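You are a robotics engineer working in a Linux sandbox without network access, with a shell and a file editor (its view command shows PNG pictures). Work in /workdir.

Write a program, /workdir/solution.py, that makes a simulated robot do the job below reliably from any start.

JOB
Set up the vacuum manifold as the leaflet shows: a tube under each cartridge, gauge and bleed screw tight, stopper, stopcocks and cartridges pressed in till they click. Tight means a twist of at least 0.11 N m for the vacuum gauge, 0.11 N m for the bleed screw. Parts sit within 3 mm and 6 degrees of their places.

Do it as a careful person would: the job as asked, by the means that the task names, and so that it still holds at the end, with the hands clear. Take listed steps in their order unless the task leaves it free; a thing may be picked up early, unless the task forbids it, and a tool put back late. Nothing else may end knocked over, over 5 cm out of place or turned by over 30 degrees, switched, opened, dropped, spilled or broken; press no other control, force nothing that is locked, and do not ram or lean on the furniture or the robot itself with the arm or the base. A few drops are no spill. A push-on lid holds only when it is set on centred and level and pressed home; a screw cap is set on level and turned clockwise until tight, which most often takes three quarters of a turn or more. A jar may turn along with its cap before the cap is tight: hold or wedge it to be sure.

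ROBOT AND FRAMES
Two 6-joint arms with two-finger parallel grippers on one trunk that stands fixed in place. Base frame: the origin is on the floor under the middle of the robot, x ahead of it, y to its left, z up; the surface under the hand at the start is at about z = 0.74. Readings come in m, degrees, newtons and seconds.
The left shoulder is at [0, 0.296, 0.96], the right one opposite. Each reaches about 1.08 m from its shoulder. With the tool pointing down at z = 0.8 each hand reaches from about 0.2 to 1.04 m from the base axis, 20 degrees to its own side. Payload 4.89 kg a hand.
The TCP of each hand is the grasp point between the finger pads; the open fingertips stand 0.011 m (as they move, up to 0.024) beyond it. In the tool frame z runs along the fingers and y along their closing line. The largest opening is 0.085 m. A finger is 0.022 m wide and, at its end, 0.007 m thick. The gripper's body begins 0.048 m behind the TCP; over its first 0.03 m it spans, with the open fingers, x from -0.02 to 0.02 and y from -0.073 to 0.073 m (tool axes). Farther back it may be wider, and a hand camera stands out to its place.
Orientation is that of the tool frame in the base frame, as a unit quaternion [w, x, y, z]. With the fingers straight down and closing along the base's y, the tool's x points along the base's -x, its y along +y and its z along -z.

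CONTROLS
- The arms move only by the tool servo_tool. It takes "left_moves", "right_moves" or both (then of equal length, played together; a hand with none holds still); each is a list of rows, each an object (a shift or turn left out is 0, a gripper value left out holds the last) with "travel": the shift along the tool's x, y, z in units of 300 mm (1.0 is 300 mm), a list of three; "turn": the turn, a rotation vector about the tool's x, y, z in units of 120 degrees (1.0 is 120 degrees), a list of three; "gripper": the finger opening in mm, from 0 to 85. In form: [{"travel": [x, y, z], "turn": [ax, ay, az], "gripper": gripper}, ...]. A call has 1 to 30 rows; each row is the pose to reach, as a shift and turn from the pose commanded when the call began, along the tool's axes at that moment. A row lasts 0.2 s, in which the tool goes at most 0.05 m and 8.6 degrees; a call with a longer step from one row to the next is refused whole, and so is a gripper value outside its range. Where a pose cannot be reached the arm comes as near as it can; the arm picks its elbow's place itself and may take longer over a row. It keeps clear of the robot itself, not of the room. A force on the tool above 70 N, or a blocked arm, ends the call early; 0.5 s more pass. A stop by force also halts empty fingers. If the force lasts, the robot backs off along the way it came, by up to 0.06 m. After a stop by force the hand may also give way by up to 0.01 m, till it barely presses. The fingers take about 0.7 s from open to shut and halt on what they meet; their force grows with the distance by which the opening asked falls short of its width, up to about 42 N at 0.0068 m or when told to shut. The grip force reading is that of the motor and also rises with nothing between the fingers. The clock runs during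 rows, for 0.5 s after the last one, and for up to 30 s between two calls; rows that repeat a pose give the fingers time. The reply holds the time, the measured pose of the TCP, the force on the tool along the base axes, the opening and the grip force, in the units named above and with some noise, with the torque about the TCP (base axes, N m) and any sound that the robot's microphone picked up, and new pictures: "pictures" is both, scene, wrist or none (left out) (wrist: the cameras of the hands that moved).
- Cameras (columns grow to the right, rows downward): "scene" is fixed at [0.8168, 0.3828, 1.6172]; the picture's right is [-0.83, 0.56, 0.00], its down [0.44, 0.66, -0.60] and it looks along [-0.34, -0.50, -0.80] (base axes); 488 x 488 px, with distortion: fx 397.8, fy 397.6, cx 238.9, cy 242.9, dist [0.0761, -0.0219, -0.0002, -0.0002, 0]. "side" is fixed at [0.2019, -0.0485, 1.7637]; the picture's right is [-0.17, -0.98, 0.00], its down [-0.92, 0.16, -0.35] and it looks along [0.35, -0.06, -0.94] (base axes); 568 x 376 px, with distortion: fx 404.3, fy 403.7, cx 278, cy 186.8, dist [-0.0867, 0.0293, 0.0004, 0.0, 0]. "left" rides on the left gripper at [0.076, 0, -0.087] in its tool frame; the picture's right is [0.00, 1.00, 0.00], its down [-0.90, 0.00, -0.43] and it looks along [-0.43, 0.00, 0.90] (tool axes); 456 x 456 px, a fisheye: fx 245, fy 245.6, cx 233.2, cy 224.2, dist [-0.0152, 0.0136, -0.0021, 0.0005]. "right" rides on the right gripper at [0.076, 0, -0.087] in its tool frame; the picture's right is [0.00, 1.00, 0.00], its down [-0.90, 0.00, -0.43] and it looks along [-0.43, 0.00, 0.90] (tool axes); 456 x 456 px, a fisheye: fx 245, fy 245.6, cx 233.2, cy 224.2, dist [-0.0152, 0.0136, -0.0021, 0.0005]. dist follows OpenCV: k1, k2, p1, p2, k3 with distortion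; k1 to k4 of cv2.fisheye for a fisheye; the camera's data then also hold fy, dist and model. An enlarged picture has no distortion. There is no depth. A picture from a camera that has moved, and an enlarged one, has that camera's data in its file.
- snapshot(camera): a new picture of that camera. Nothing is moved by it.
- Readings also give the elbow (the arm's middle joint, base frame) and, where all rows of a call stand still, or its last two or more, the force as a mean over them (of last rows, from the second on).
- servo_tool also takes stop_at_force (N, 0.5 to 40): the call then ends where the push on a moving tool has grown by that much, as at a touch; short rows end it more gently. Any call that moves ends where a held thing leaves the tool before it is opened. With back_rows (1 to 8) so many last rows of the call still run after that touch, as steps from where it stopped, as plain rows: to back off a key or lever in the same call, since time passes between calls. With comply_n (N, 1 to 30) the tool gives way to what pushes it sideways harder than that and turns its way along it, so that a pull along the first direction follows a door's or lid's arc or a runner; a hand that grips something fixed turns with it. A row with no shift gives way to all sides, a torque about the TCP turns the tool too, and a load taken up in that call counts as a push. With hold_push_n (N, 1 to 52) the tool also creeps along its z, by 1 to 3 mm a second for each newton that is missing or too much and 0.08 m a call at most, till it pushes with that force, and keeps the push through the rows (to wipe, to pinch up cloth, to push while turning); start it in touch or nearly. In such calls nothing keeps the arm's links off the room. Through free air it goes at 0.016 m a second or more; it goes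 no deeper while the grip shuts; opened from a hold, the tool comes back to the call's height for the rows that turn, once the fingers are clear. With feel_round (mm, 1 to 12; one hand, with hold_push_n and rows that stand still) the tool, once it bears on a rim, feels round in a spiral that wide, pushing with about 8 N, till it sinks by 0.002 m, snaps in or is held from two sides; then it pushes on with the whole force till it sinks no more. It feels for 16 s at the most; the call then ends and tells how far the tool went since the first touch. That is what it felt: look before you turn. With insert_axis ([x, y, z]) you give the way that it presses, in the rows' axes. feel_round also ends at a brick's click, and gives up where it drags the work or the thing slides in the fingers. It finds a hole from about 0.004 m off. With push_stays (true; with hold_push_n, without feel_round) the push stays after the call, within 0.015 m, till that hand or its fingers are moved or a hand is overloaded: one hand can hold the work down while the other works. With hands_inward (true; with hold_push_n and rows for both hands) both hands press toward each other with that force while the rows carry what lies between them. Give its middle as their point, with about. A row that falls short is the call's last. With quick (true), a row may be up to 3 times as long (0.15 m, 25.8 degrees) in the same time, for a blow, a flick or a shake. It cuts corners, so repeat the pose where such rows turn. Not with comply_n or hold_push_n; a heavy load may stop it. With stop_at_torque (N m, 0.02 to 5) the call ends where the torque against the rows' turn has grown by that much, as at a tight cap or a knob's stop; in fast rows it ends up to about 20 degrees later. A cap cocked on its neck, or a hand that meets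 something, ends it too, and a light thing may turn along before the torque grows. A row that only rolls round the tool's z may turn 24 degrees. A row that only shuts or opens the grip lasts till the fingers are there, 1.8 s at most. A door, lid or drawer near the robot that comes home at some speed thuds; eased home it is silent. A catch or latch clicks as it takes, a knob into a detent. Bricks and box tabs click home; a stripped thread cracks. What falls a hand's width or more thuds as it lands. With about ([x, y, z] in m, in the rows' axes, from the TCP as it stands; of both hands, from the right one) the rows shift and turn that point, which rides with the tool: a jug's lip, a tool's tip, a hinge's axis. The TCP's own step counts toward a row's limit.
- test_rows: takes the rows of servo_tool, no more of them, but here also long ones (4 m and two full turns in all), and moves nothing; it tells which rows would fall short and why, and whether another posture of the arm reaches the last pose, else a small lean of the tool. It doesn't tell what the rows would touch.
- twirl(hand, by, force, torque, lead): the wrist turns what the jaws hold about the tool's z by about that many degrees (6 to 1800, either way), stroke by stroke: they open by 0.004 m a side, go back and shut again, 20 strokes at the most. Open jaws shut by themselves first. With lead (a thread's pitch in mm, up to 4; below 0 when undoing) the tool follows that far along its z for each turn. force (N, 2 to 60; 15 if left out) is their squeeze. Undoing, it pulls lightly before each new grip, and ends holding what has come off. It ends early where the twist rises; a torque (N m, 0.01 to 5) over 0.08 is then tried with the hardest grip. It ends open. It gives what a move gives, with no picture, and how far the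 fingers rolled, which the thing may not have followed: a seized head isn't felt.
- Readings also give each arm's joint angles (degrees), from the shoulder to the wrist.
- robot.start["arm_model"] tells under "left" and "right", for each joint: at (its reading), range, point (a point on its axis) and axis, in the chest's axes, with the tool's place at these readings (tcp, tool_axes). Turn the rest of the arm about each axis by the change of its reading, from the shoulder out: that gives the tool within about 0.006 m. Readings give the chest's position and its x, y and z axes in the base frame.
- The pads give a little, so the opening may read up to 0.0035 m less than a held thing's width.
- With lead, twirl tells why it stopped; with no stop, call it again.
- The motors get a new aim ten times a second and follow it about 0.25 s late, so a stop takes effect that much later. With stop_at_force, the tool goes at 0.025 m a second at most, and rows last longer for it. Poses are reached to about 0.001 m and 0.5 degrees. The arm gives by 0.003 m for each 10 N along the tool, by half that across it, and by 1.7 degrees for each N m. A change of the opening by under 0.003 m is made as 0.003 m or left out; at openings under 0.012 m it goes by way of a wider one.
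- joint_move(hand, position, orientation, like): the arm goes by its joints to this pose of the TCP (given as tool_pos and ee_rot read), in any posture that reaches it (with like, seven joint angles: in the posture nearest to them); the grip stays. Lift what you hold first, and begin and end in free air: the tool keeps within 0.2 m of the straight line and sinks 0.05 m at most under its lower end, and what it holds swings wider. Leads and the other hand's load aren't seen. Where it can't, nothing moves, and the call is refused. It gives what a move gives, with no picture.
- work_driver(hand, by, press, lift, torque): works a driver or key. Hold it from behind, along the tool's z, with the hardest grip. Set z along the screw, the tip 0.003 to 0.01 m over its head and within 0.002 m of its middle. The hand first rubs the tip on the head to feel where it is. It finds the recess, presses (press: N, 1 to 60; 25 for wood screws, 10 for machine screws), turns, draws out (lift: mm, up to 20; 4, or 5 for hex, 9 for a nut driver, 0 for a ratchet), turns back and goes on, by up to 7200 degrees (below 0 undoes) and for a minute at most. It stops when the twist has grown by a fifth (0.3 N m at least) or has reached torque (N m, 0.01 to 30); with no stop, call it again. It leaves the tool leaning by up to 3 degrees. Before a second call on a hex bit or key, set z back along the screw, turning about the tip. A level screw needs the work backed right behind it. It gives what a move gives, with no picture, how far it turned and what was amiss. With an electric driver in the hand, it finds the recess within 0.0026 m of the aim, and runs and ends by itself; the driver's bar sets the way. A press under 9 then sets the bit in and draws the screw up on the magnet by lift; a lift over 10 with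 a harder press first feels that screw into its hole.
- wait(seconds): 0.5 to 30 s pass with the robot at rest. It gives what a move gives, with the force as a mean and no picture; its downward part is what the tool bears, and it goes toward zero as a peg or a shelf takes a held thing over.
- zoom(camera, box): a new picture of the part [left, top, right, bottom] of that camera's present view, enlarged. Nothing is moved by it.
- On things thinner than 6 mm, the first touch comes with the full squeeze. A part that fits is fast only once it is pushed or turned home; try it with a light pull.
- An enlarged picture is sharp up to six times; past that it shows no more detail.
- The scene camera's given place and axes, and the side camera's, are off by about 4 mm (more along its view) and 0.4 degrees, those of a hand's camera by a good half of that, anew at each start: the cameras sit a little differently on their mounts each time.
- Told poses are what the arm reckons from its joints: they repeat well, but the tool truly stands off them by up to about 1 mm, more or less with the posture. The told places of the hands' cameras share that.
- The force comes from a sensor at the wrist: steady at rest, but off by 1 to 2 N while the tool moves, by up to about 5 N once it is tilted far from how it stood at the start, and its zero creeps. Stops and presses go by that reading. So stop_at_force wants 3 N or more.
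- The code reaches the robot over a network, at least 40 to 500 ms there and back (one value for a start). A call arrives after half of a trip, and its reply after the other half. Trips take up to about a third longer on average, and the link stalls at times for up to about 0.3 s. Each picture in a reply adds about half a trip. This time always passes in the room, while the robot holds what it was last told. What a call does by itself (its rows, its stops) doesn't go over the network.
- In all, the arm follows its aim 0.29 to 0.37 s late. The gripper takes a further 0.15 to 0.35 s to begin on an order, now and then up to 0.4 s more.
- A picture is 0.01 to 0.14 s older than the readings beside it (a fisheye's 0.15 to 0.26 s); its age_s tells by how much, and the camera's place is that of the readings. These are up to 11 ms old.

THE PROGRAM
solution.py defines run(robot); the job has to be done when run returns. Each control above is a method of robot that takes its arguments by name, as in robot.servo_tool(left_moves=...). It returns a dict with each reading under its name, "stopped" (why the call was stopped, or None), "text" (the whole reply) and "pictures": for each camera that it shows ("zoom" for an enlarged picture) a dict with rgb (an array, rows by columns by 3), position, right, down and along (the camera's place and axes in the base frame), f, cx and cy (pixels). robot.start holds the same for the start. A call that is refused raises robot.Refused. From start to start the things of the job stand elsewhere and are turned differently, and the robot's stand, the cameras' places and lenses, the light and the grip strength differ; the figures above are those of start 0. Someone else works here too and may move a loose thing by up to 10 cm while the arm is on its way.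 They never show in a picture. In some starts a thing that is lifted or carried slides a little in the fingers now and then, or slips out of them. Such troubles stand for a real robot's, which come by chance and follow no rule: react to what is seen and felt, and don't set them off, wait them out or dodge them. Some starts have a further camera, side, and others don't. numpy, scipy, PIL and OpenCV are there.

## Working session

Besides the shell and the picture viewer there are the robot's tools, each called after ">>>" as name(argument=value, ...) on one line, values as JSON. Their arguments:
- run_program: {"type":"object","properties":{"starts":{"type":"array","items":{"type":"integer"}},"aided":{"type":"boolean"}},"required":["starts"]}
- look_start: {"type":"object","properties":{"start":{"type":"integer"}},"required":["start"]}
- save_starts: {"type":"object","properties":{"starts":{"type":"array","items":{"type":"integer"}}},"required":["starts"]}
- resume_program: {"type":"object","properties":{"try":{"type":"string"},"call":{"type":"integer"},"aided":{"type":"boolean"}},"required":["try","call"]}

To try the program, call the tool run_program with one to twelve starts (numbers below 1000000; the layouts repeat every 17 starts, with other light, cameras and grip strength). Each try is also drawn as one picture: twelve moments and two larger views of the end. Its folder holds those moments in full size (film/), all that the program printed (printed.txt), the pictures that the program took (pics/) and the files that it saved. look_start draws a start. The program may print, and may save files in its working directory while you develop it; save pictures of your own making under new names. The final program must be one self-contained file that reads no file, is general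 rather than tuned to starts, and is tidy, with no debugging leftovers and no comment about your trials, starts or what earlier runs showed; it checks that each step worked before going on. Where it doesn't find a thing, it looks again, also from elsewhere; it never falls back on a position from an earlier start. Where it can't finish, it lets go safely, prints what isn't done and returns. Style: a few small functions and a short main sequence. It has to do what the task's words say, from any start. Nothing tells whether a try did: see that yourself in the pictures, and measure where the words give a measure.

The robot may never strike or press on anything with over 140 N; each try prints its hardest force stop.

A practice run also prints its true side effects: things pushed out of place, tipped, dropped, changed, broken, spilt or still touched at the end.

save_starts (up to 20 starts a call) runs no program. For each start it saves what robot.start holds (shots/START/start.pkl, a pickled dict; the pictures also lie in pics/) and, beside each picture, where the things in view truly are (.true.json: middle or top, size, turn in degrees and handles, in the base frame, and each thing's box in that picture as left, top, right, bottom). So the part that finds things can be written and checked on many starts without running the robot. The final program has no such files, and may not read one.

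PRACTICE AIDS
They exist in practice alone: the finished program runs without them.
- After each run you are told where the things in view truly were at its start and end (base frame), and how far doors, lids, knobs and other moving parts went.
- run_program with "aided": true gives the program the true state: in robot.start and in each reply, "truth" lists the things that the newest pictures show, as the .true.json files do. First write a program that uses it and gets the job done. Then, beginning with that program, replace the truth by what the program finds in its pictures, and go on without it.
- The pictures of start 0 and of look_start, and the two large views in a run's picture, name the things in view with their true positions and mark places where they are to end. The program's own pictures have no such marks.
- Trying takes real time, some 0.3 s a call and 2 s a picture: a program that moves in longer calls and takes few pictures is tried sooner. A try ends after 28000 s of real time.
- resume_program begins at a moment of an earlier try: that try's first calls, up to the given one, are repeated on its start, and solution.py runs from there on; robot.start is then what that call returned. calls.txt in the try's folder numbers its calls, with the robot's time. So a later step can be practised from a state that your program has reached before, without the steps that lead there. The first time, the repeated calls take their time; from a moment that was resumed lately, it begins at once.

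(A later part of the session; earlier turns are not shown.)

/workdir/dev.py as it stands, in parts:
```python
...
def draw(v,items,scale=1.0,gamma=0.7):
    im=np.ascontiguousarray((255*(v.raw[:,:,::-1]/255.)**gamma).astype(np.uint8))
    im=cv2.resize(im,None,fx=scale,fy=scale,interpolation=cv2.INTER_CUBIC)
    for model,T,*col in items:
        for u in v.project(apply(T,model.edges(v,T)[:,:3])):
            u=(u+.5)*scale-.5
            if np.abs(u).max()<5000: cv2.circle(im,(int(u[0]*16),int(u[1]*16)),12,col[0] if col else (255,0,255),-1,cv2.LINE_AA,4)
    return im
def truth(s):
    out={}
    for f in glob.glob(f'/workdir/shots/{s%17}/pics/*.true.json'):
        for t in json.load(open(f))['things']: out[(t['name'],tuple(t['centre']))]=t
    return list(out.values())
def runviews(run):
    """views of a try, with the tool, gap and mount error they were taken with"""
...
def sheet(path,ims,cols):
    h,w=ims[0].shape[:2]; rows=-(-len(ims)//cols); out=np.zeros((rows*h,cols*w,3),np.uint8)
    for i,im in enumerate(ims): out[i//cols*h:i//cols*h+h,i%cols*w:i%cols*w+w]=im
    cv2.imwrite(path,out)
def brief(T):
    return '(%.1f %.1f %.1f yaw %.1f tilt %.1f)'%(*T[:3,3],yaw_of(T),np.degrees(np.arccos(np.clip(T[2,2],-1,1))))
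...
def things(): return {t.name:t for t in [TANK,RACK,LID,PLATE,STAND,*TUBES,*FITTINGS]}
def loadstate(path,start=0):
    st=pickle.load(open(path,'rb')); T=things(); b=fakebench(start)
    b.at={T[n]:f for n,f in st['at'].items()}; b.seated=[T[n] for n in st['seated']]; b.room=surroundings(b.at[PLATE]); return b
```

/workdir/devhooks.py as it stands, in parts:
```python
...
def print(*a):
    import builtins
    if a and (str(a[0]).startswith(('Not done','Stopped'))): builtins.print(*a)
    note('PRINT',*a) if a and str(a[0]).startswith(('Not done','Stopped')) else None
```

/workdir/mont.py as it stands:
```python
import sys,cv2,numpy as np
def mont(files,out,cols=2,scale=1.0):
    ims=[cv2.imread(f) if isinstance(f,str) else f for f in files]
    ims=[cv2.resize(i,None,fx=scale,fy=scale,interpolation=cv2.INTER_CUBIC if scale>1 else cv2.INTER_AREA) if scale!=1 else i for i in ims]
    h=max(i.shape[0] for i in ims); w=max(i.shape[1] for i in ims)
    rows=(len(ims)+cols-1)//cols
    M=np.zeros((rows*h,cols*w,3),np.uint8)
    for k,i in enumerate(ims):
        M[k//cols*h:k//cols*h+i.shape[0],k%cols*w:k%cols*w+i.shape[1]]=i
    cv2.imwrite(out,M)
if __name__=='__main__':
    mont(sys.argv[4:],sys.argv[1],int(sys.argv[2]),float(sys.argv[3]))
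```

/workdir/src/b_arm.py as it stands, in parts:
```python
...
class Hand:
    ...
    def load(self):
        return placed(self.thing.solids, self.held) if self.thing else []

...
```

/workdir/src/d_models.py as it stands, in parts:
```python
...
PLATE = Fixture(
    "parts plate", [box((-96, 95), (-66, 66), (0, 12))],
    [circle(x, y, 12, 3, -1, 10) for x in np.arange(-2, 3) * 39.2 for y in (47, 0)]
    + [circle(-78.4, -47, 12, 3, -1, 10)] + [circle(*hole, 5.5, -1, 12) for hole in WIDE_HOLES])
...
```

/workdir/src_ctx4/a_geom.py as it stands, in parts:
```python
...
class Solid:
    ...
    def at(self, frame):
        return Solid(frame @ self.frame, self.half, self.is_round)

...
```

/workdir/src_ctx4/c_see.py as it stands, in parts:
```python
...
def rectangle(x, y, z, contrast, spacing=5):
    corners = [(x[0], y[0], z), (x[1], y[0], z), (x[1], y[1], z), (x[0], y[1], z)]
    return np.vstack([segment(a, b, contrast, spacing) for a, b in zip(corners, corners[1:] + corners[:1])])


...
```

```bash
cd /workdir; for s in 2 5 6 7 8; do echo == $s; ./cx 023_start$s "did not close" 8 0 | grep -E "plan|offered|STOP|TROUBLE|n2 ->" | awk '!(/n2 ->/ && last ~ /n2 ->/ && !/STOP/){print} {last=$0}' | cut -c1-150; done
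```

```text
== 2
## plan bleed screw right shift w 27.50 room 13.01 (541.0 -148.9 779.9 107.9 179.9)
281 709.8s r n2 -> (541.2 -148.6 780.2 108.0 180.0) gap 0.0 F[0.4 0.2 0.7] 
## TROUBLE the fingers did not close on the bleed screw
## plan stopper right pass w 4.30 room 1.30 (780.6 -443.8 766.6 159.9 165.0)
384 1049.7s r n7 saf=6 -> (779.3 -443.2 773.7 159.8 165.2) gap 14.4 F[-0.2 0.1 1.1] STOP 4 force |
385 1051.0s r n2 -> (779.2 -443.2 773.7 159.8 165.2) gap 14.4 F[-0.4 0.3 0.4] 
## TROUBLE the fingers did not close on the stopper
## plan stopper right pass w 4.30 room 1.47 (782.3 -439.9 767.7 162.9 160.9)
405 1080.4s r n7 saf=6 -> (782.7 -439.5 770.9 162.7 160.9) gap 14.4 F[ 1.4 -0.3 -0.1] STOP 5 force |
406 1081.8s r n2 -> (782.3 -438.8 771.8 162.7 160.8) gap 14.0 F[ 2.1 -1.6 0.6] 
## TROUBLE the fingers did not close on the stopper
## plan stopper right pass w 4.30 room 1.33 (785.2 -440.7 767.1 158.7 168.0)
413 1093.6s r n8 saf=8 -> (785.4 -437.9 779.6 159.0 167.9) gap 14.0 F[0.2 0.1 1.4] STOP 8 force |
414 1095.0s r n2 -> (785.4 -437.9 779.7 159.0 168.0) gap 14.0 F[ 0.2 -0.4 1. ] 
## TROUBLE the fingers did not close on the stopper
## offered blue cartridge 0.72 d[-0.7 -0.5 0.5 | -0.7 -1.0 0.0]
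773 1937.4s l n2 -> (493.4 -29.7 851.1 0.2 135.9) gap 18.1 F[-1.6 0.4 1.4] 
## TROUBLE the fingers did not close on the blue cartridge
== 5
## plan purple stopcock right pass w 4.30 room 5.67 (744.8 -382.2 768.6 95.7 168.0)
566 1564.9s r n7 saf=6 -> (743.5 -381.6 778.3 95.8 168.0) gap 14.1 F[ 0.1 -0.3 0.7] STOP 4 force |
567 1566.4s r n2 -> (743.5 -381.6 778.6 95.8 167.9) gap 14.1 F[-0.1 -0.3 0.3] 
## TROUBLE the fingers did not close on the purple stopcock
## plan purple stopcock right pass w 4.30 room 4.69 (743.8 -377.5 770.4 91.3 159.5)
575 1581.6s r n7 saf=6 -> (743.0 -375.5 776.4 91.3 159.5) gap 13.7 F[1.5 0.7 1.2] STOP 4 force |
576 1583.0s r n2 -> (742.2 -376.4 776.8 91.2 159.7) gap 13.7 F[1.9 1.1 1.1] 
## TROUBLE the fingers did not close on the purple stopcock
== 6
## offered green cartridge 0.74 d[-0.3 -2.2 0.6 | -0.7 0.8 0.1]
817 1662.3s r n2 -> (493.1 -50.7 851.4 -179.3 134.0) gap 18.5 F[-1.5 -0.9 3.2] 
## TROUBLE the fingers did not close on the green cartridge
## offered green cartridge 0.75 d[-0.7 -1.4 -1.4 | -0.7 1.1 -0.0]
831 1683.4s r n2 -> (493.7 -50.3 849.7 -179.9 134.0) gap 18.0 F[-0.8 -0.9 3.9] 
## TROUBLE the fingers did not close on the green cartridge
## offered green cartridge 0.73 d[-1.6 -2.2 0.4 | -0.7 1.5 -0.0]
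845 1704.4s r n2 -> (492.4 -51.1 850.8 -179.5 133.7) gap 18.5 F[-1.1 -0.6 3.7] 
## TROUBLE the fingers did not close on the green cartridge
## offered purple cartridge 0.74 d[0.9 -1.0 1.6 | -0.3 -0.7 -0.0]
947 1929.3s l n2 -> (495.9 -25.8 850.1 -0.0 127.9) gap 18.5 F[-1.6 -1.1 -2.1] 
## TROUBLE the fingers did not close on the purple cartridge
## offered purple cartridge 0.73 d[1.1 -1.0 1.9 | -0.0 -0.8 -0.0]
963 1957.9s l n2 -> (496.4 -25.7 850.4 -0.6 127.8) gap 18.5 F[-1.3 -0.6 -2.1] 
## TROUBLE the fingers did not close on the purple cartridge
## offered purple cartridge 0.73 d[1.0 -1.2 1.6 | -0.1 -1.1 -0.0]
979 1986.5s l n2 -> (497.0 -26.1 849.6 -0.3 128.0) gap 18.0 F[-1.4 -0.9 -1.7] 
## TROUBLE the fingers did not close on the purple cartridge
== 7
## plan stopper right pass w 4.30 room 2.50 (734.2 -441.7 768.5 52.2 163.7)
408 1163.0s r n2 -> (734.0 -441.4 768.6 52.3 163.6) gap 0.0 F[ 0.9 -0.3 0.2] 
## TROUBLE the fingers did not close on the stopper
## offered red cartridge 0.80 d[0.8 -1.4 1.2 | -0.6 -0.5 -0.0]
706 1768.0s l n2 -> (534.5 -29.1 850.8 23.0 135.6) gap 18.0 F[0.9 1.3 1.2] 
## TROUBLE the fingers did not close on the red cartridge
## plan green cartridge right shift w 73 room 3.57 (700.0 -389.6 759.5 -98.1 177.6)
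780 1963.4s r n6 saf=6 -> (699.3 -390.1 766.3 -98.1 177.6) gap 85.2 F[1.1 0.6 0.8] STOP 3 force |
781 1964.6s r n2 -> (699.3 -390.2 766.4 -98.2 177.6) gap 85.2 F[1.2 0.7 0.6] 
## TROUBLE the fingers did not close on the green cartridge
## plan green cartridge right shift w 73 room 7.17 (700.0 -391.6 761.4 -99.2 154.9)
789 1981.7s r n7 saf=6 -> (700.1 -387.9 769.6 -99.0 155.1) gap 85.2 F[1.8 0.4 2.9] STOP 4 force |
790 1982.9s r n2 -> (700.0 -387.8 769.7 -98.9 154.9) gap 85.2 F[ 1.7 -0.3 2.6] 
## TROUBLE the fingers did not close on the green cartridge
## plan green cartridge right shift w 73 room 6.26 (699.8 -392.2 758.7 82.1 177.6)
799 2004.0s r n7 saf=6 -> (699.9 -391.9 766.6 82.1 177.5) gap 85.2 F[1.7 0.5 1.3] STOP 4 force |
800 2005.3s r n2 -> (699.8 -391.9 766.7 82.1 177.4) gap 85.2 F[1.6 0.5 1. ] 
## TROUBLE the fingers did not close on the green cartridge
## plan green cartridge right shift w 73 room 6.08 (700.3 -390.3 761.0 81.2 154.9)
807 2021.0s r n8 saf=8 -> (700.3 -386.0 770.1 81.4 155.1) gap 85.2 F[1.6 0.1 1.5] STOP 8 force |
808 2022.4s r n8 saf=6 -> (700.3 -386.0 770.2 81.3 155.1) gap 85.2 F[1.8 0.3 1.4] STOP 3 force |
809 2023.6s r n2 -> (700.2 -385.9 770.3 81.4 154.9) gap 85.2 F[1.5 0.1 0.7] 
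## TROUBLE the fingers did not close on the green cartridge
## offered blue cartridge 0.72 d[0.1 -1.2 -0.7 | -0.6 -0.1 -0.0]
889 2208.3s l n2 -> (539.8 -29.3 852.1 1.0 135.5) gap 18.4 F[1.8 0.6 0.9] 
## TROUBLE the fingers did not close on the blue cartridge
## offered blue cartridge 0.77 d[-0.6 -1.9 0.3 | -0.4 0.1 0.0]
905 2238.9s l n2 -> (541.0 -29.4 852.2 0.4 135.4) gap 18.4 F[1.6 1.1 0.3] 
## TROUBLE the fingers did not close on the blue cartridge
## offered blue cartridge 0.79 d[-0.6 -1.8 0.7 | -0.4 0.0 0.0]
921 2269.1s l n2 -> (541.3 -29.3 851.2 0.7 135.3) gap 18.4 F[2.5 1.3 0.5] 
## TROUBLE the fingers did not close on the blue cartridge
== 8
## offered yellow cartridge 0.74 d[0.7 -0.6 1.1 | -0.4 -0.7 -0.0]
704 1682.3s l n2 -> (544.9 -30.5 851.6 0.2 143.2) gap 18.0 F[ 1.1 -1.8 -0.1] 
## TROUBLE the fingers did not close on the yellow cartridge
## offered yellow cartridge 0.72 d[0.5 -0.8 1.1 | -0.4 -0.7 0.0]
720 1711.1s l n2 -> (545.2 -30.4 851.9 0.2 143.1) gap 18.0 F[ 1.3 -1.7 -0.1] 
## TROUBLE the fingers did not close on the yellow cartridge
## offered yellow cartridge 0.74 d[0.6 -0.9 0.7 | -0.5 -0.6 0.0]
736 1739.9s l n2 -> (545.8 -30.8 852.1 0.8 143.2) gap 18.0 F[ 1.4 -0.6 -0.1] 
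## TROUBLE the fingers did not close on the yellow cartridge
## offered blue cartridge 0.71 d[-0.9 -0.6 -0.9 | -0.3 0.2 0.0]
845 1989.4s l n2 -> (546.0 -30.7 851.3 0.2 135.7) gap 18.0 F[ 1.4 -1.8 -0.8] 
## TROUBLE the fingers did not close on the blue cartridge
```

```bash
cd /workdir; for s in 0 2 3 5 6 7 8; do echo -n "S$s: "; ./cx 023_start$s "offered .* cartridge" 0 4 | grep -E " n2 ->" | sed -E 's/.*gap ([0-9.]+).*/\1/' | tr '\n' ' '; echo; done; ./lg 023_start0 "===== red cartridge" 60 150
```

```text
S0: 17.6 18.5 17.9 17.9 17.1 17.6 
S2: 16.8 17.6 17.2 18.1 17.6 17.6 
S3: 17.9 17.7 17.2 17.9 
S5: 17.9 17.5 17.9 17.9 17.9 
S6: 17.6 17.6 18.5 18.0 18.5 17.6 17.6 18.5 18.5 18.0 17.6 
S7: 18.0 17.6 17.6 17.6 18.4 18.4 18.4 17.6 
S8: 17.3 18.0 18.0 18.0 17.5 17.3 18.0 17.5 17.5 
## ===== red cartridge call 567 t 1299.60
## plan red cartridge right pass w 15.50 room 56.39 (443.9 -407.1 764.7 -105.2 179.7)
568 1304.4s l n17 -> (398.6 339.3 1100.0 -179.7 179.7) gap 31.6 F[ 0.5 -1.1 0.1] 
569 1307.5s r n12 -> (443.5 -406.7 809.9 -105.4 179.5) gap 36.1 F[ 0.2 -0.6 0.2] 
571 1309.2s r n5 -> (395.4 -393.4 824.7 -105.5 179.5) gap 36.1 F[ 0.5 -0.1 0. ] 
## measure red cartridge 0.58 0.42 0.57 0.61 (440.1 -417.7 748.1 75.8 87.8) was (441.2 -417.1 742.1 74.9 75.3)
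## plan red cartridge right pass w 15.50 room 57.33 (443.4 -404.8 765.9 -104.1 177.8)
573 1311.9s r n5 -> (442.7 -406.7 810.7 -104.1 177.8) gap 26.0 F[-0.8 -0.3 0. ] 
574 1314.1s r n8 saf=8 -> (443.2 -404.6 774.2 -104.1 177.8) gap 26.0 F[-0.1 -0.6 0.1] 
575 1316.2s r n7 saf=6 -> (443.0 -404.4 765.4 -104.1 177.8) gap 26.0 F[-0.2 0.2 0.4] 
576 1317.9s r n2 -> (443.0 -404.4 765.5 -104.1 177.8) gap 15.7 F[-0.3 0.1 0.4] 
577 1319.1s r n3 -> (443.2 -405.0 779.8 -104.1 177.8) gap 15.7 F[-0.3 -0.5 -0.7] 
578 1320.8s r n5 -> (442.5 -405.9 824.7 -104.1 177.8) gap 15.7 F[-0.4 -0.7 -0.5] 
## held red cartridge 0.60 d[-0.0 0.2 -0.3 | -0.0 0.1 -0.2] gap 15.70
580 1323.7s r n10 -> (443.6 -68.1 836.0 -90.5 135.0) gap 15.7 F[-0.9 -1.3 1.1] 
## held red cartridge 0.60 d[0.0 0.1 -0.2 | -0.0 0.0 -0.0] gap 15.70
582 1327.5s l n14 -> (493.2 155.3 969.6 78.4 154.6) gap 40.9 F[ 0.5 -0.3 2. ] 
583 1330.8s l n13 -> (443.4 10.9 891.8 -0.3 134.8) gap 40.9 F[0.6 0.4 2.4] 
585 1332.5s l n5 -> (443.2 -14.2 938.0 -0.3 134.8) gap 40.9 F[0.4 0.3 2. ] 
## offered red cartridge 0.70 d[1.4 -0.2 -0.6 | -0.0 -0.1 0.1]
587 1334.4s l n5 -> (443.9 2.1 881.5 -0.2 135.2) gap 30.8 F[0.2 0.5 2.2] 
588 1336.7s l n8 saf=8 -> (444.3 -23.7 854.5 -0.2 135.3) gap 30.8 F[0.3 0.2 2.8] 
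589 1338.6s l n6 saf=6 -> (443.7 -29.7 849.2 -0.2 135.2) gap 30.8 F[0.4 0.7 2.4] 
590 1340.2s l n2 -> (443.7 -29.7 849.2 -0.2 135.3) gap 17.6 F[0.6 1.3 2.1] 
591 1341.7s r n2 -> (443.6 -68.2 836.2 -90.3 135.0) gap 25.5 F[-1.1 -0.9 1.5] 
592 1343.8s r n7 -> (443.9 -106.2 875.4 -90.3 135.0) gap 25.5 F[-1.1 -0.9 0.6] 
593 1347.7s r n16 -> (399.8 -340.6 1099.8 179.8 179.7) gap 25.5 F[-0.3 -0.4 0. ] 
594 1353.8s l n22 -> (538.7 3.8 961.9 134.6 156.6) gap 17.6 F[0.5 0.2 0.8] 
595 1358.6s l n21 -> (618.5 56.0 948.9 -91.9 179.5) gap 17.6 F[-0.4 -0.2 0.7] 
## carrier lid 0.92 (615.6 -14.3 829.8 -91.7 0.0) d[0.2 -0.5 -0.5 | -0.0 0.0 -0.0]
## held red cartridge 0.75 d[0.0 0.3 -0.4 | 0.3 0.1 0.0] gap 17.60
599 1360.3s l n3 -> (618.4 56.0 940.1 -91.5 179.8) gap 17.6 F[-0.1 -0.4 1. ] 
600 1362.4s l n14 saf=5 -> (618.3 55.9 935.2 -91.5 179.8) gap 17.6 F[ 0.3 -0.6 2.1] STOP 7 force |
## touch red cartridge 7.52
601 1379.7s l n8 hold_push_n=10 insert_axis=[-0.0028643895569797494, -0.0027923797636478557, 0.9999919989118518] feel_round=4 -> (616.3 54.4 930.6 -91
## felt red cartridge 2.92 d[1.7 1.9 -2.9 | 0.3 -0.2 0.2]
602 1382.0s l n8 hold_push_n=18 insert_axis=[0.004361986914039259, 0.006997979006062983, 0.9999660001019999] -> (616.7 54.4 926.3 -91.9 179.5) gap 16.
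## pressed red cartridge 18 -1.38 True
603 1383.8s l n2 -> (616.6 54.4 926.3 -91.9 179.5) gap 30.8 F[0.6 0. 0.6] 
604 1386.0s l n7 -> (615.8 54.4 973.1 -91.9 179.4) gap 30.8 F[ 0.8 -0.3 0.2] 
## ===== yellow cartridge call 604 t 1386.00
## plan yellow cartridge left pass w 15.50 room 13.19 (811.2 -126.4 767.3 -107.4 167.6)
605 1389.3s l n11 -> (813.5 -118.2 812.0 -107.6 167.3) gap 35.6 F[ 0.4 -0.2 1.6] 
607 1391.1s l n5 -> (766.6 -99.7 827.1 -107.4 167.3) gap 35.6 F[0.3 0.2 0.5] 
## measure yellow cartridge 0.57 0.61 0.61 0.61 (803.0 -140.0 746.5 72.8 87.6) was (806.8 -140.5 747.4 73.3 87.4)
## plan yellow cartridge left pass w 15.50 room 12.64 (807.4 -125.8 766.4 -107.5 167.4)
609 1393.7s l n4 -> (810.4 -116.8 810.9 -107.4 167.3) gap 25.5 F[0.3 0.1 1.1] 
610 1396.0s l n8 saf=8 -> (808.0 -125.0 774.5 -107.4 167.3) gap 25.5 F[ 1. -0.2 1.2] 
611 1398.0s l n7 saf=6 -> (807.5 -126.0 767.2 -107.4 167.3) gap 25.5 F[ 0.4 -0.3 1.2] 
612 1399.7s l n2 -> (807.5 -126.0 767.3 -107.5 167.4) gap 15.7 F[ 1. -0.5 1.5] 
613 1400.9s l n3 -> (807.5 -125.9 780.8 -107.4 167.3) gap 15.7 F[0.5 0.1 0.6] 
614 1402.6s l n5 -> (810.7 -116.8 825.0 -107.4 167.3) gap 15.7 F[ 1.3 -0.1 0.4] 
## held yellow cartridge 0.54 d[-0.0 -0.0 -0.7 | -0.1 0.1 0.4] gap 15.70
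616 1409.0s l n17 -> (592.7 -42.1 950.4 169.6 154.5) gap 15.7 F[0.9 0.4 0.9] 
617 1412.9s l n16 -> (443.1 -11.3 834.5 90.8 142.5) gap 15.7 F[0.5 0.2 1.9] 
## held yellow cartridge 0.56 d[-0.0 -0.2 -0.1 | 0.0 0.1 -0.0] gap 15.70
619 1416.0s r n11 -> (444.3 -84.0 898.0 -179.8 142.4) gap 40.9 F[-0.5 -1.4 0.6] 
621 1417.7s r n5 -> (444.1 -54.4 940.5 -179.8 142.4) gap 40.9 F[-0.5 -1.6 0.3] 
## offered yellow cartridge 0.78 d[-0.2 -0.1 3.1 | 0.1 -0.4 0.0]
623 1419.6s r n5 -> (443.4 -77.3 890.7 -179.7 142.7) gap 30.8 F[-0.5 -0.8 0.9] 
```

```bash
cd /workdir; cat fits.py; Z=1 ./lg 023_start0 "^595 " 8 120; python3 fits.py 023_start0 596 597 598; grep -n "^601 " runs/023_start0/log.txt | cut -c1-700
```

```text
"""python3 fits.py run n1 n2 ... : draws the fits whose first view number is >= n1 ..., or a range a-b"""
from dev import *
run='runs/'+sys.argv[1]; V={v.n:v for v in runviews(run)}; T=things()
F=[]; f=open(run+'/fits.pkl','rb')
while True:
    try: F.append(pickle.load(f))
    except EOFError: break
want=[]
for a in sys.argv[2:]:
    if '-' in a: lo,hi=map(int,a.split('-')); want+=[n for n in V if lo<=n<=hi]
    else: want.append(int(a))
ims=[]
for n in want:
    v=V[n]; items=[(T[r['thing']],r['frame']) for r in F if n in r['views']]
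    im=draw(v,items,1.0 if len(want)>6 else 1.3,.75); cv2.putText(im,str(n),(5,20),0,.7,(0,255,255),2); ims.append(im)
sheet('v/a.png',ims,4 if len(ims)>6 else min(3,len(ims)))
595 1358.6s l n21 -> (618.5 56.0 948.9 -91.9 179.5) gap 17.6 F[-0.4 -0.2 0.7] 
596 zoom l f=533
597 zoom l f=359
## carrier lid 0.92 (615.6 -14.3 829.8 -91.7 0.0) d[0.2 -0.5 -0.5 | -0.0 0.0 -0.0]
598 zoom l f=394
## held red cartridge 0.75 d[0.0 0.3 -0.4 | 0.3 0.1 0.0] gap 17.60
599 1360.3s l n3 -> (618.4 56.0 940.1 -91.5 179.8) gap 17.6 F[-0.1 -0.4 1. ] 
600 1362.4s l n14 saf=5 -> (618.3 55.9 935.2 -91.5 179.8) gap 17.6 F[ 0.3 -0.6 2.1] STOP 7 force |
880:601 1379.7s l servo moves=8 hold_push_n=10 insert_axis=[-0.0028643895569797494, -0.0027923797636478557, 0.9999919989118518] feel_round=4 -> (616.3 54.4 930.6 yaw -91.9 tilt 179.5) gap 16.8 F[ 2.5 -1.1  8.6] T[-0.02  0.04  0.  ]  the left tool went since the first touch: [-0.0018, -0.0014, -0.004]
```

View /workdir/v/a.png

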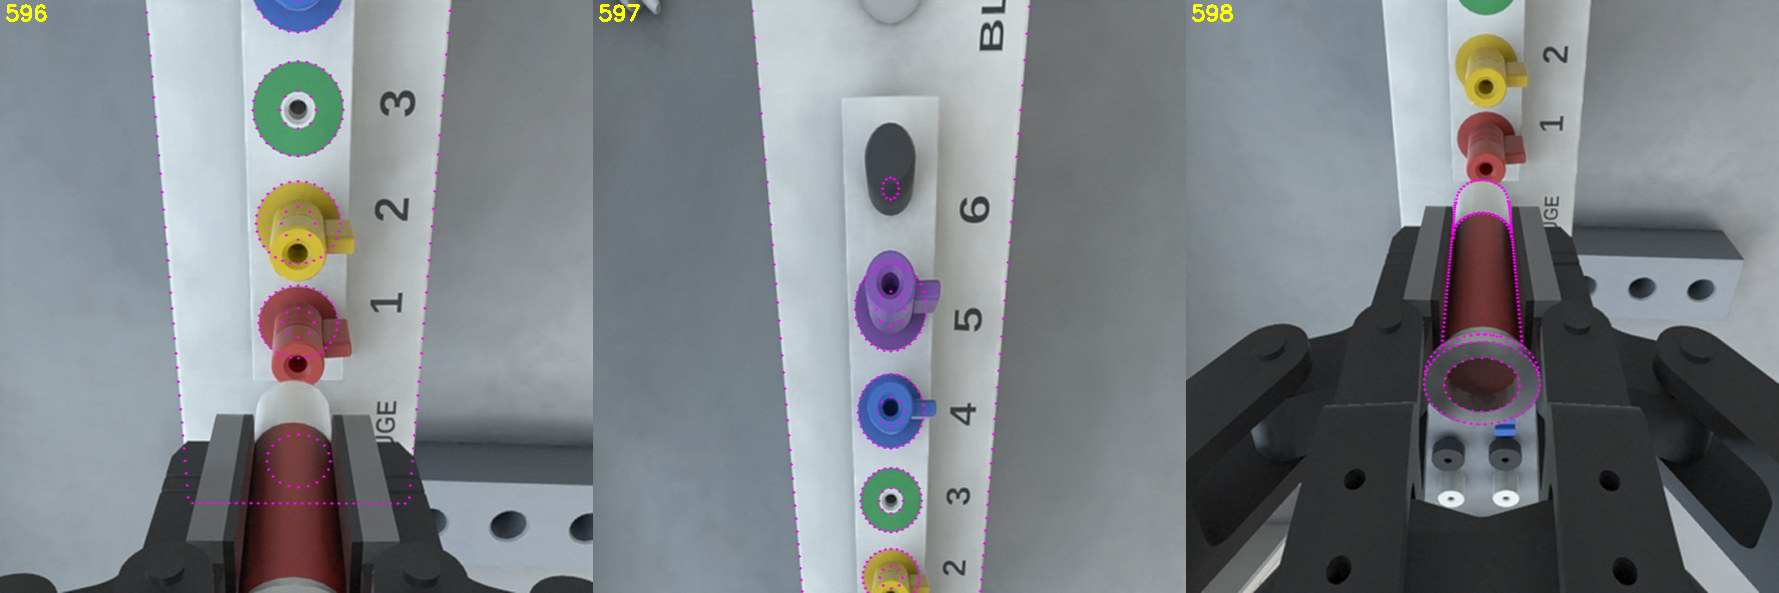

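```bash
cd /workdir; python3 - <<'E'
from dev import *
for s,names in ((2,['stopper']),(5,['purple stop']),(7,['green cart','stopper']),(0,['purple cart','green stop']),(3,['green cart','blue stop'])):
    for t in truth(s):
        if any(n.split()[0] in t['name'] and n.split()[-1][:4] in t['name'] for n in names): print(s,{k:v for k,v in t.items() if k in('name','centre','size','turn','turned','top','yaw_deg')} )
print(truth(2)[0].keys())
E
./cx 023_start2 "did not close on the stopper" 9 0 | grep -E "measure|plan"; ./cx 023_start5 "did not close" 9 0 | grep -E "measure|plan";  ./cx 023_start7 "did not close on the (stopper|green)" 9 0 | grep -E "measure|plan"; Z=1 ./lg 023_start2 "===== stopper" 14 100
```

```text
7 {'name': 'green cartridge', 'centre': [0.701, -0.389, 0.749], 'size': [0.021, 0.021, 0.073]}
0 {'name': 'green stopcock', 'centre': [0.742, -0.437, 0.745], 'size': [0.013, 0.02, 0.035]}
3 {'name': 'green cartridge', 'centre': [0.858, -0.349, 0.749], 'size': [0.021, 0.021, 0.073]}
3 {'name': 'blue stopcock', 'centre': [0.856, -0.283, 0.745], 'size': [0.013, 0.02, 0.035]}
dict_keys(['name', 'centre', 'size', 'yaw', 'tilt', 'foot_top_z', 'box'])
## measure stopper 0.54 0.55 0.55 0.55 (780.4 -443.7 745.9 157.1 90.0) was (779.0 -444.1 746.6 159.6 90.0)
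## plan stopper right pass w 4.30 room 1.30 (780.6 -443.8 766.6 159.9 165.0)
## measure stopper 0.56 0.58 0.56 0.58 (780.9 -444.5 745.1 157.7 89.9) was (779.7 -443.2 746.5 157.1 89.9)
## plan stopper right pass w 4.30 room 1.47 (782.3 -439.9 767.7 162.9 160.9)
## plan stopper right pass w 4.30 room 1.47 (782.3 -439.9 767.7 162.9 160.9)
## measure stopper 0.60 0.58 0.59 0.59 (780.3 -443.6 746.4 148.7 90.0) was (780.9 -444.5 745.1 157.7 89.9)
## plan stopper right pass w 4.30 room 1.33 (785.2 -440.7 767.1 158.7 168.0)
## measure purple stopcock 0.57 0.56 0.58 0.56 (748.8 -378.2 747.9 -174.3 90.0) was (747.9 -381.6 746.7 -173.2 90.1)
## plan purple stopcock right pass w 4.30 room 5.67 (744.8 -382.2 768.6 95.7 168.0)
## measure purple stopcock 0.56 0.53 0.56 0.52 (748.6 -378.1 747.7 -175.0 91.7) was (748.8 -378.2 747.9 -174.3 90.0)
## plan purple stopcock right pass w 4.30 room 4.69 (743.8 -377.5 770.4 91.3 159.5)
## measure stopper 0.69 0.56 0.68 0.57 (733.1 -450.7 747.7 55.2 93.8) was (732.0 -450.6 746.5 64.8 90.1)
## plan stopper right pass w 4.30 room 2.50 (734.2 -441.7 768.5 52.2 163.7)
## measure green cartridge 0.49 0.53 0.58 0.57 (664.3 -384.5 747.9 -8.2 87.6) was (663.5 -382.1 745.6 -8.7 86.5)
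## plan green cartridge right shift w 73 room 3.57 (700.0 -389.6 759.5 -98.1 177.6)
## measure green cartridge 0.60 0.60 0.60 0.60 (664.7 -384.1 747.5 -8.1 87.6) was (664.3 -384.5 747.9 -8.2 87.6)
## plan green cartridge right shift w 73 room 7.17 (700.0 -391.6 761.4 -99.2 154.9)
## measure green cartridge 0.59 0.57 0.59 0.57 (664.7 -383.3 747.0 -7.9 87.6) was (664.7 -384.1 747.5 -8.1 87.6)
## plan green cartridge right shift w 73 room 6.26 (699.8 -392.2 758.7 82.1 177.6)
## measure green cartridge 0.46 0.45 0.46 0.47 (665.0 -383.0 747.1 -7.5 87.4) was (664.7 -383.3 747.0 -7.9 87.6)
## plan green cartridge right shift w 73 room 6.08 (700.3 -390.3 761.0 81.2 154.9)
## ===== stopper call 377 t 1033.70
## plan stopper right pass w 4.30 room 2.06 (780.4 -439.5 769.2 163.1 160.9)
378 1040.2s r n21 -> (772.8 -427.3 810.9 163.0 161.0) gap 24.4 F[-0.3 0.1 0.5] 
379 zoom r f=947
380 1042.6s r n5 -> (787.0 -376.7 815.2 163.0 161.0) gap 24.4 F[-0.3 -0.2 -0.3] 
381 zoom r f=977
## measure stopper 0.54 0.55 0.55 0.55 (780.4 -443.7 745.9 157.1 90.0) was (779.0 -444.1 746.6 159.6
## plan stopper right pass w 4.30 room 1.30 (780.6 -443.8 766.6 159.9 165.0)
382 1045.5s r n5 -> (769.5 -439.1 810.2 159.8 165.2) gap 14.4 F[0. 0.6 0.2] 
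383 1048.0s r n8 saf=8 -> (778.5 -442.4 774.3 159.8 165.2) gap 14.4 F[-0.3 0.3 0.3] 
384 1049.7s r n7 saf=6 -> (779.3 -443.2 773.7 159.8 165.2) gap 14.4 F[-0.2 0.1 1.1] STOP 4 force |
385 1051.0s r n2 -> (779.2 -443.2 773.7 159.8 165.2) gap 14.4 F[-0.4 0.3 0.4] 
386 1052.8s r n4 -> (769.4 -439.9 809.2 160.3 164.7) gap 14.4 F[-0.2 -0.1 -0.5] 
## TROUBLE the fingers did not close on the stopper
```

```bash
cd /workdir; python3 fits.py 023_start2 379 381; cp v/a.png v/a1.png; Z=1 ./lg 023_start5 "===== purple stopcock" 14 100 | grep zoom;  Z=1 ./lg 023_start7 "===== green cartridge" 14 100 | grep zoom; Z=1 ./lg 023_start3 "^647 " 4 100 | grep zoom; python3 - <<'E'
from dev import *
for s in (2,5):
  for t in truth(s): print(s,t['name'],t['centre'],t['yaw'],t['tilt'])
E
```

```text
561 zoom r f=836
563 zoom r f=864
775 zoom r f=562
777 zoom r f=586
648 zoom r f=603
650 zoom r f=614
2 manifold tank [0.665, -0.1, 0.788] -90.0 0
2 collection rack [0.769, -0.056, 0.778] -93.0 0
2 manifold lid [0.463, 0.052, 0.755] -73.0 0
2 collection tube [0.6, 0.178, 0.781] -90.0 0
2 collection tube [0.638, 0.178, 0.781] -90.0 0
2 collection tube [0.676, 0.178, 0.781] -90.0 0
2 collection tube [0.714, 0.178, 0.781] -90.0 0
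2 collection tube [0.752, 0.178, 0.781] -90.0 0
2 red stopcock [0.888, -0.168, 0.745] -30.0 90
2 red cartridge [0.709, -0.483, 0.749] -9.0 87
2 yellow stopcock [0.388, -0.192, 0.745] -58.0 90
2 yellow cartridge [0.487, -0.225, 0.749] -57.0 88
2 green stopcock [0.781, -0.479, 0.745] -21.0 90
2 green cartridge [0.919, -0.077, 0.749] 22.0 87
2 blue stopcock [0.628, -0.544, 0.745] 152.0 90
2 blue cartridge [0.521, -0.36, 0.749] -161.0 87
5 manifold tank [0.611, -0.04, 0.788] -91.0 0
5 collection rack [0.819, -0.006, 0.778] 42.0 0
5 manifold lid [0.423, 0.082, 0.755] -82.0 0
5 collection tube [0.661, 0.168, 0.781] -66.0 0
5 collection tube [0.696, 0.184, 0.781] -66.0 0
5 collection tube [0.731, 0.199, 0.781] -66.0 0
5 collection tube [0.765, 0.215, 0.781] -66.0 0
5 collection tube [0.8, 0.23, 0.781] -66.0 0
5 red stopcock [0.432, -0.158, 0.745] -142.0 90
5 red cartridge [0.46, -0.233, 0.749] 117.0 87
5 yellow stopcock [0.699, -0.43, 0.745] 32.0 90
5 yellow cartridge [0.558, -0.453, 0.749] 16.0 87
5 green stopcock [0.333, -0.244, 0.745] 114.0 90
5 green cartridge [0.501, -0.345, 0.749] -92.0 87
5 blue stopcock [0.476, -0.149, 0.745] 163.0 90
5 blue cartridge [0.464, -0.413, 0.749] -177.0 87
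```

```bash
cd /workdir; cat > mfits.py <<'E'
"""python3 mfits.py run:n,n run:n ... : fits of several runs on one sheet; env K=scale, R=1 raw too"""
from dev import *
import os
T=things(); ims=[]; K=float(os.environ.get('K',.8))
for arg in sys.argv[1:]:
    run,ns=arg.split(':'); run='runs/'+run; V={v.n:v for v in runviews(run)}
    F=[]; f=open(run+'/fits.pkl','rb')
    while True:
        try: F.append(pickle.load(f))
        except EOFError: break
    for n in map(int,ns.split(',')):
        v=V[n]; items=[(T[r['thing']],r['frame']) for r in F if n in r['views']]
        for it in ([items,[]] if os.environ.get('R') else [items]):
            im=draw(v,it,K,.75); im=cv2.resize(im,(int(456*K),)*2); cv2.putText(im,run.split('start')[1]+':'+str(n),(5,20),0,.7,(0,255,255),2); ims.append(im)
sheet('v/a.png',ims,min(len(ims),int(1850/456/K)))
E
K=1 python3 mfits.py 023_start2:379,381 023_start5:561,563 023_start7:775,777 023_start3:648,650
```

```text
(no output)
```

View /workdir/v/a.png

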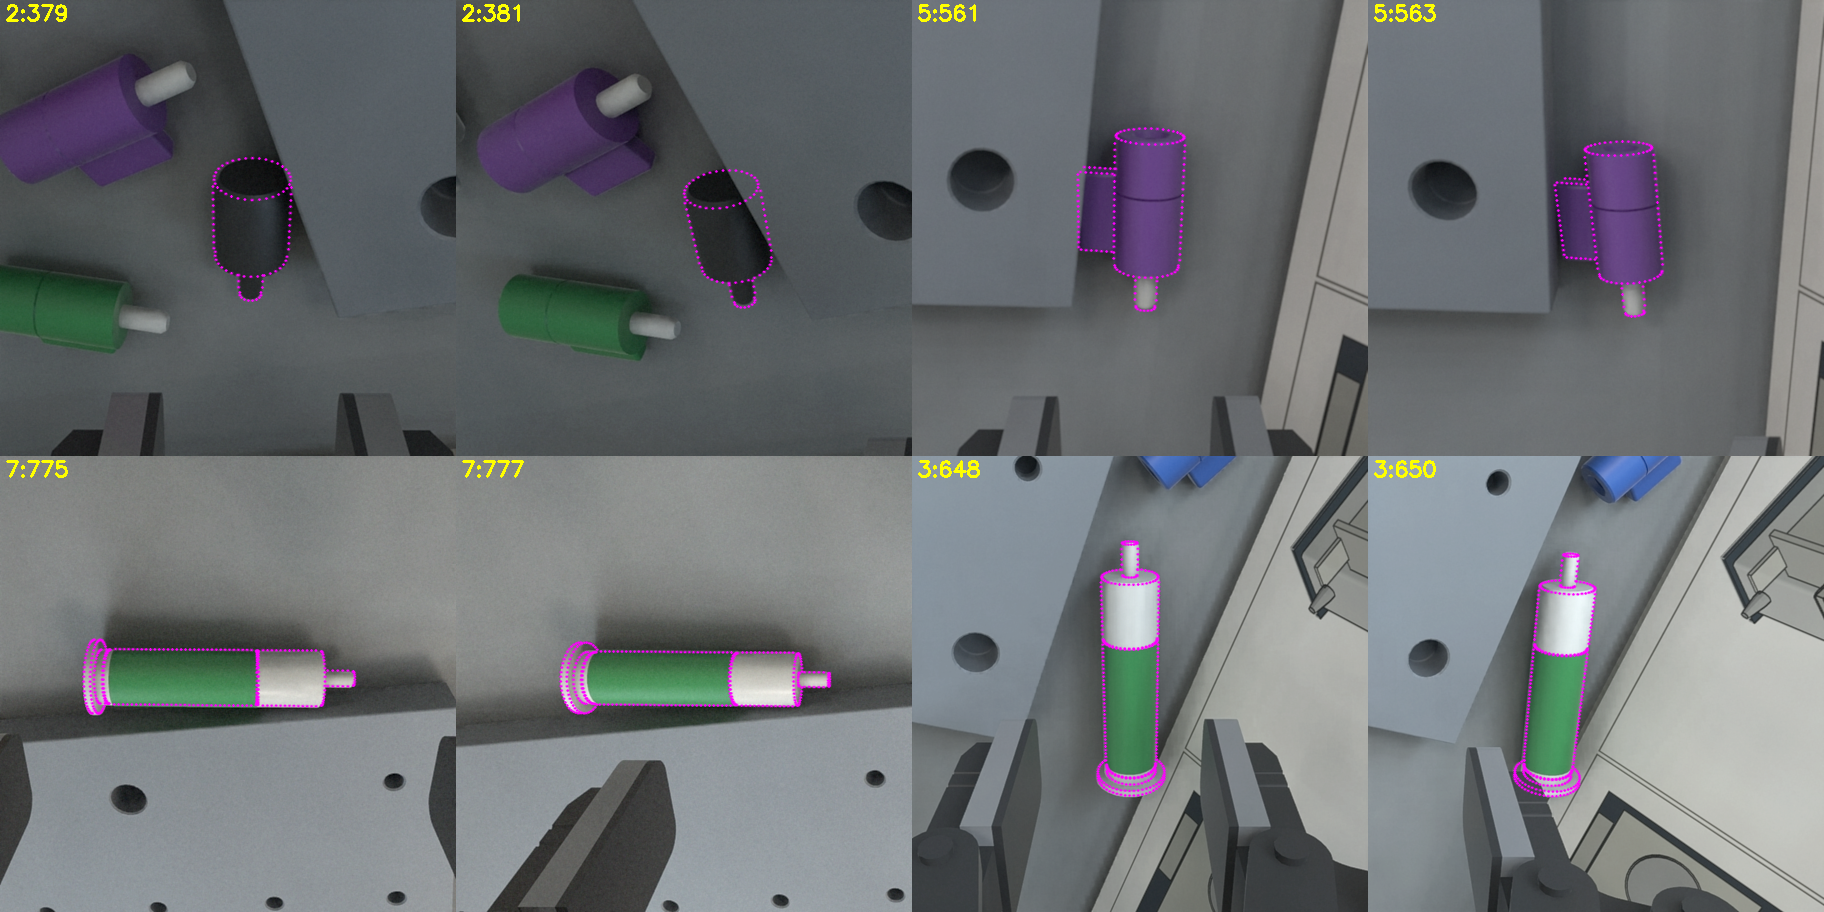

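```bash
cd /workdir; cat > t_plate.py <<'E'
from dev import *
ims=[]
class M:
    def edges(s,v,f): return np.vstack([PLATE.marks,rectangle((-96,95),(-66,66),12,0,2)])
for run,ns,st in (('023_start2',(379,),'stopper'),('023_start5',(561,),'stopper'),('023_start7',(775,),'stopper'),('023_start3',(648,),'stopper')):
    V={v.n:v for v in runviews('runs/'+run)}; b=loadstate(f'runs/{run}/state_{st}.pkl',int(run[9:]))
    print(brief(b.at[PLATE]))
    for n in ns: ims.append(cv2.resize(draw(V[n],[(M(),b.at[PLATE])],1,.7),(456,456)))
    v=[v for v in V.values()][2]; ims.append(cv2.resize(draw(v,[(M(),b.at[PLATE])],1,.7),(456,456)))
sheet('v/a.png',ims[::2]+ims[1::2],4)
E
python3 t_plate.py; grep -h "sight parts plate" runs/023_start*/log.txt
```

```text
(684.1 -354.1 740.0 yaw -0.2 tilt 0.0)
(631.4 -304.2 740.0 yaw -0.0 tilt 0.0)
(735.3 -302.7 740.0 yaw -0.2 tilt 0.0)
(734.5 -303.5 740.0 yaw 0.1 tilt 0.0)
## sight parts plate 0.96 (634.0 -306.4 740.0 yaw -0.2 tilt 0.0)
## sight parts plate 0.93 (634.4 -304.7 740.0 yaw -0.0 tilt 0.0)
## sight parts plate 0.91 (684.1 -354.1 740.0 yaw -0.2 tilt 0.0)
## sight parts plate 0.89 (734.5 -303.5 740.0 yaw 0.1 tilt 0.0)
## sight parts plate 0.94 (635.8 -303.6 740.0 yaw -0.0 tilt 0.0)
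## sight parts plate 0.90 (631.4 -304.2 740.0 yaw -0.0 tilt 0.0)
## sight parts plate 0.95 (683.7 -302.6 740.0 yaw -0.1 tilt 0.0)
## sight parts plate 0.90 (735.3 -302.7 740.0 yaw -0.2 tilt 0.0)
## sight parts plate 0.88 (735.2 -301.9 740.0 yaw -0.2 tilt 0.0)
```

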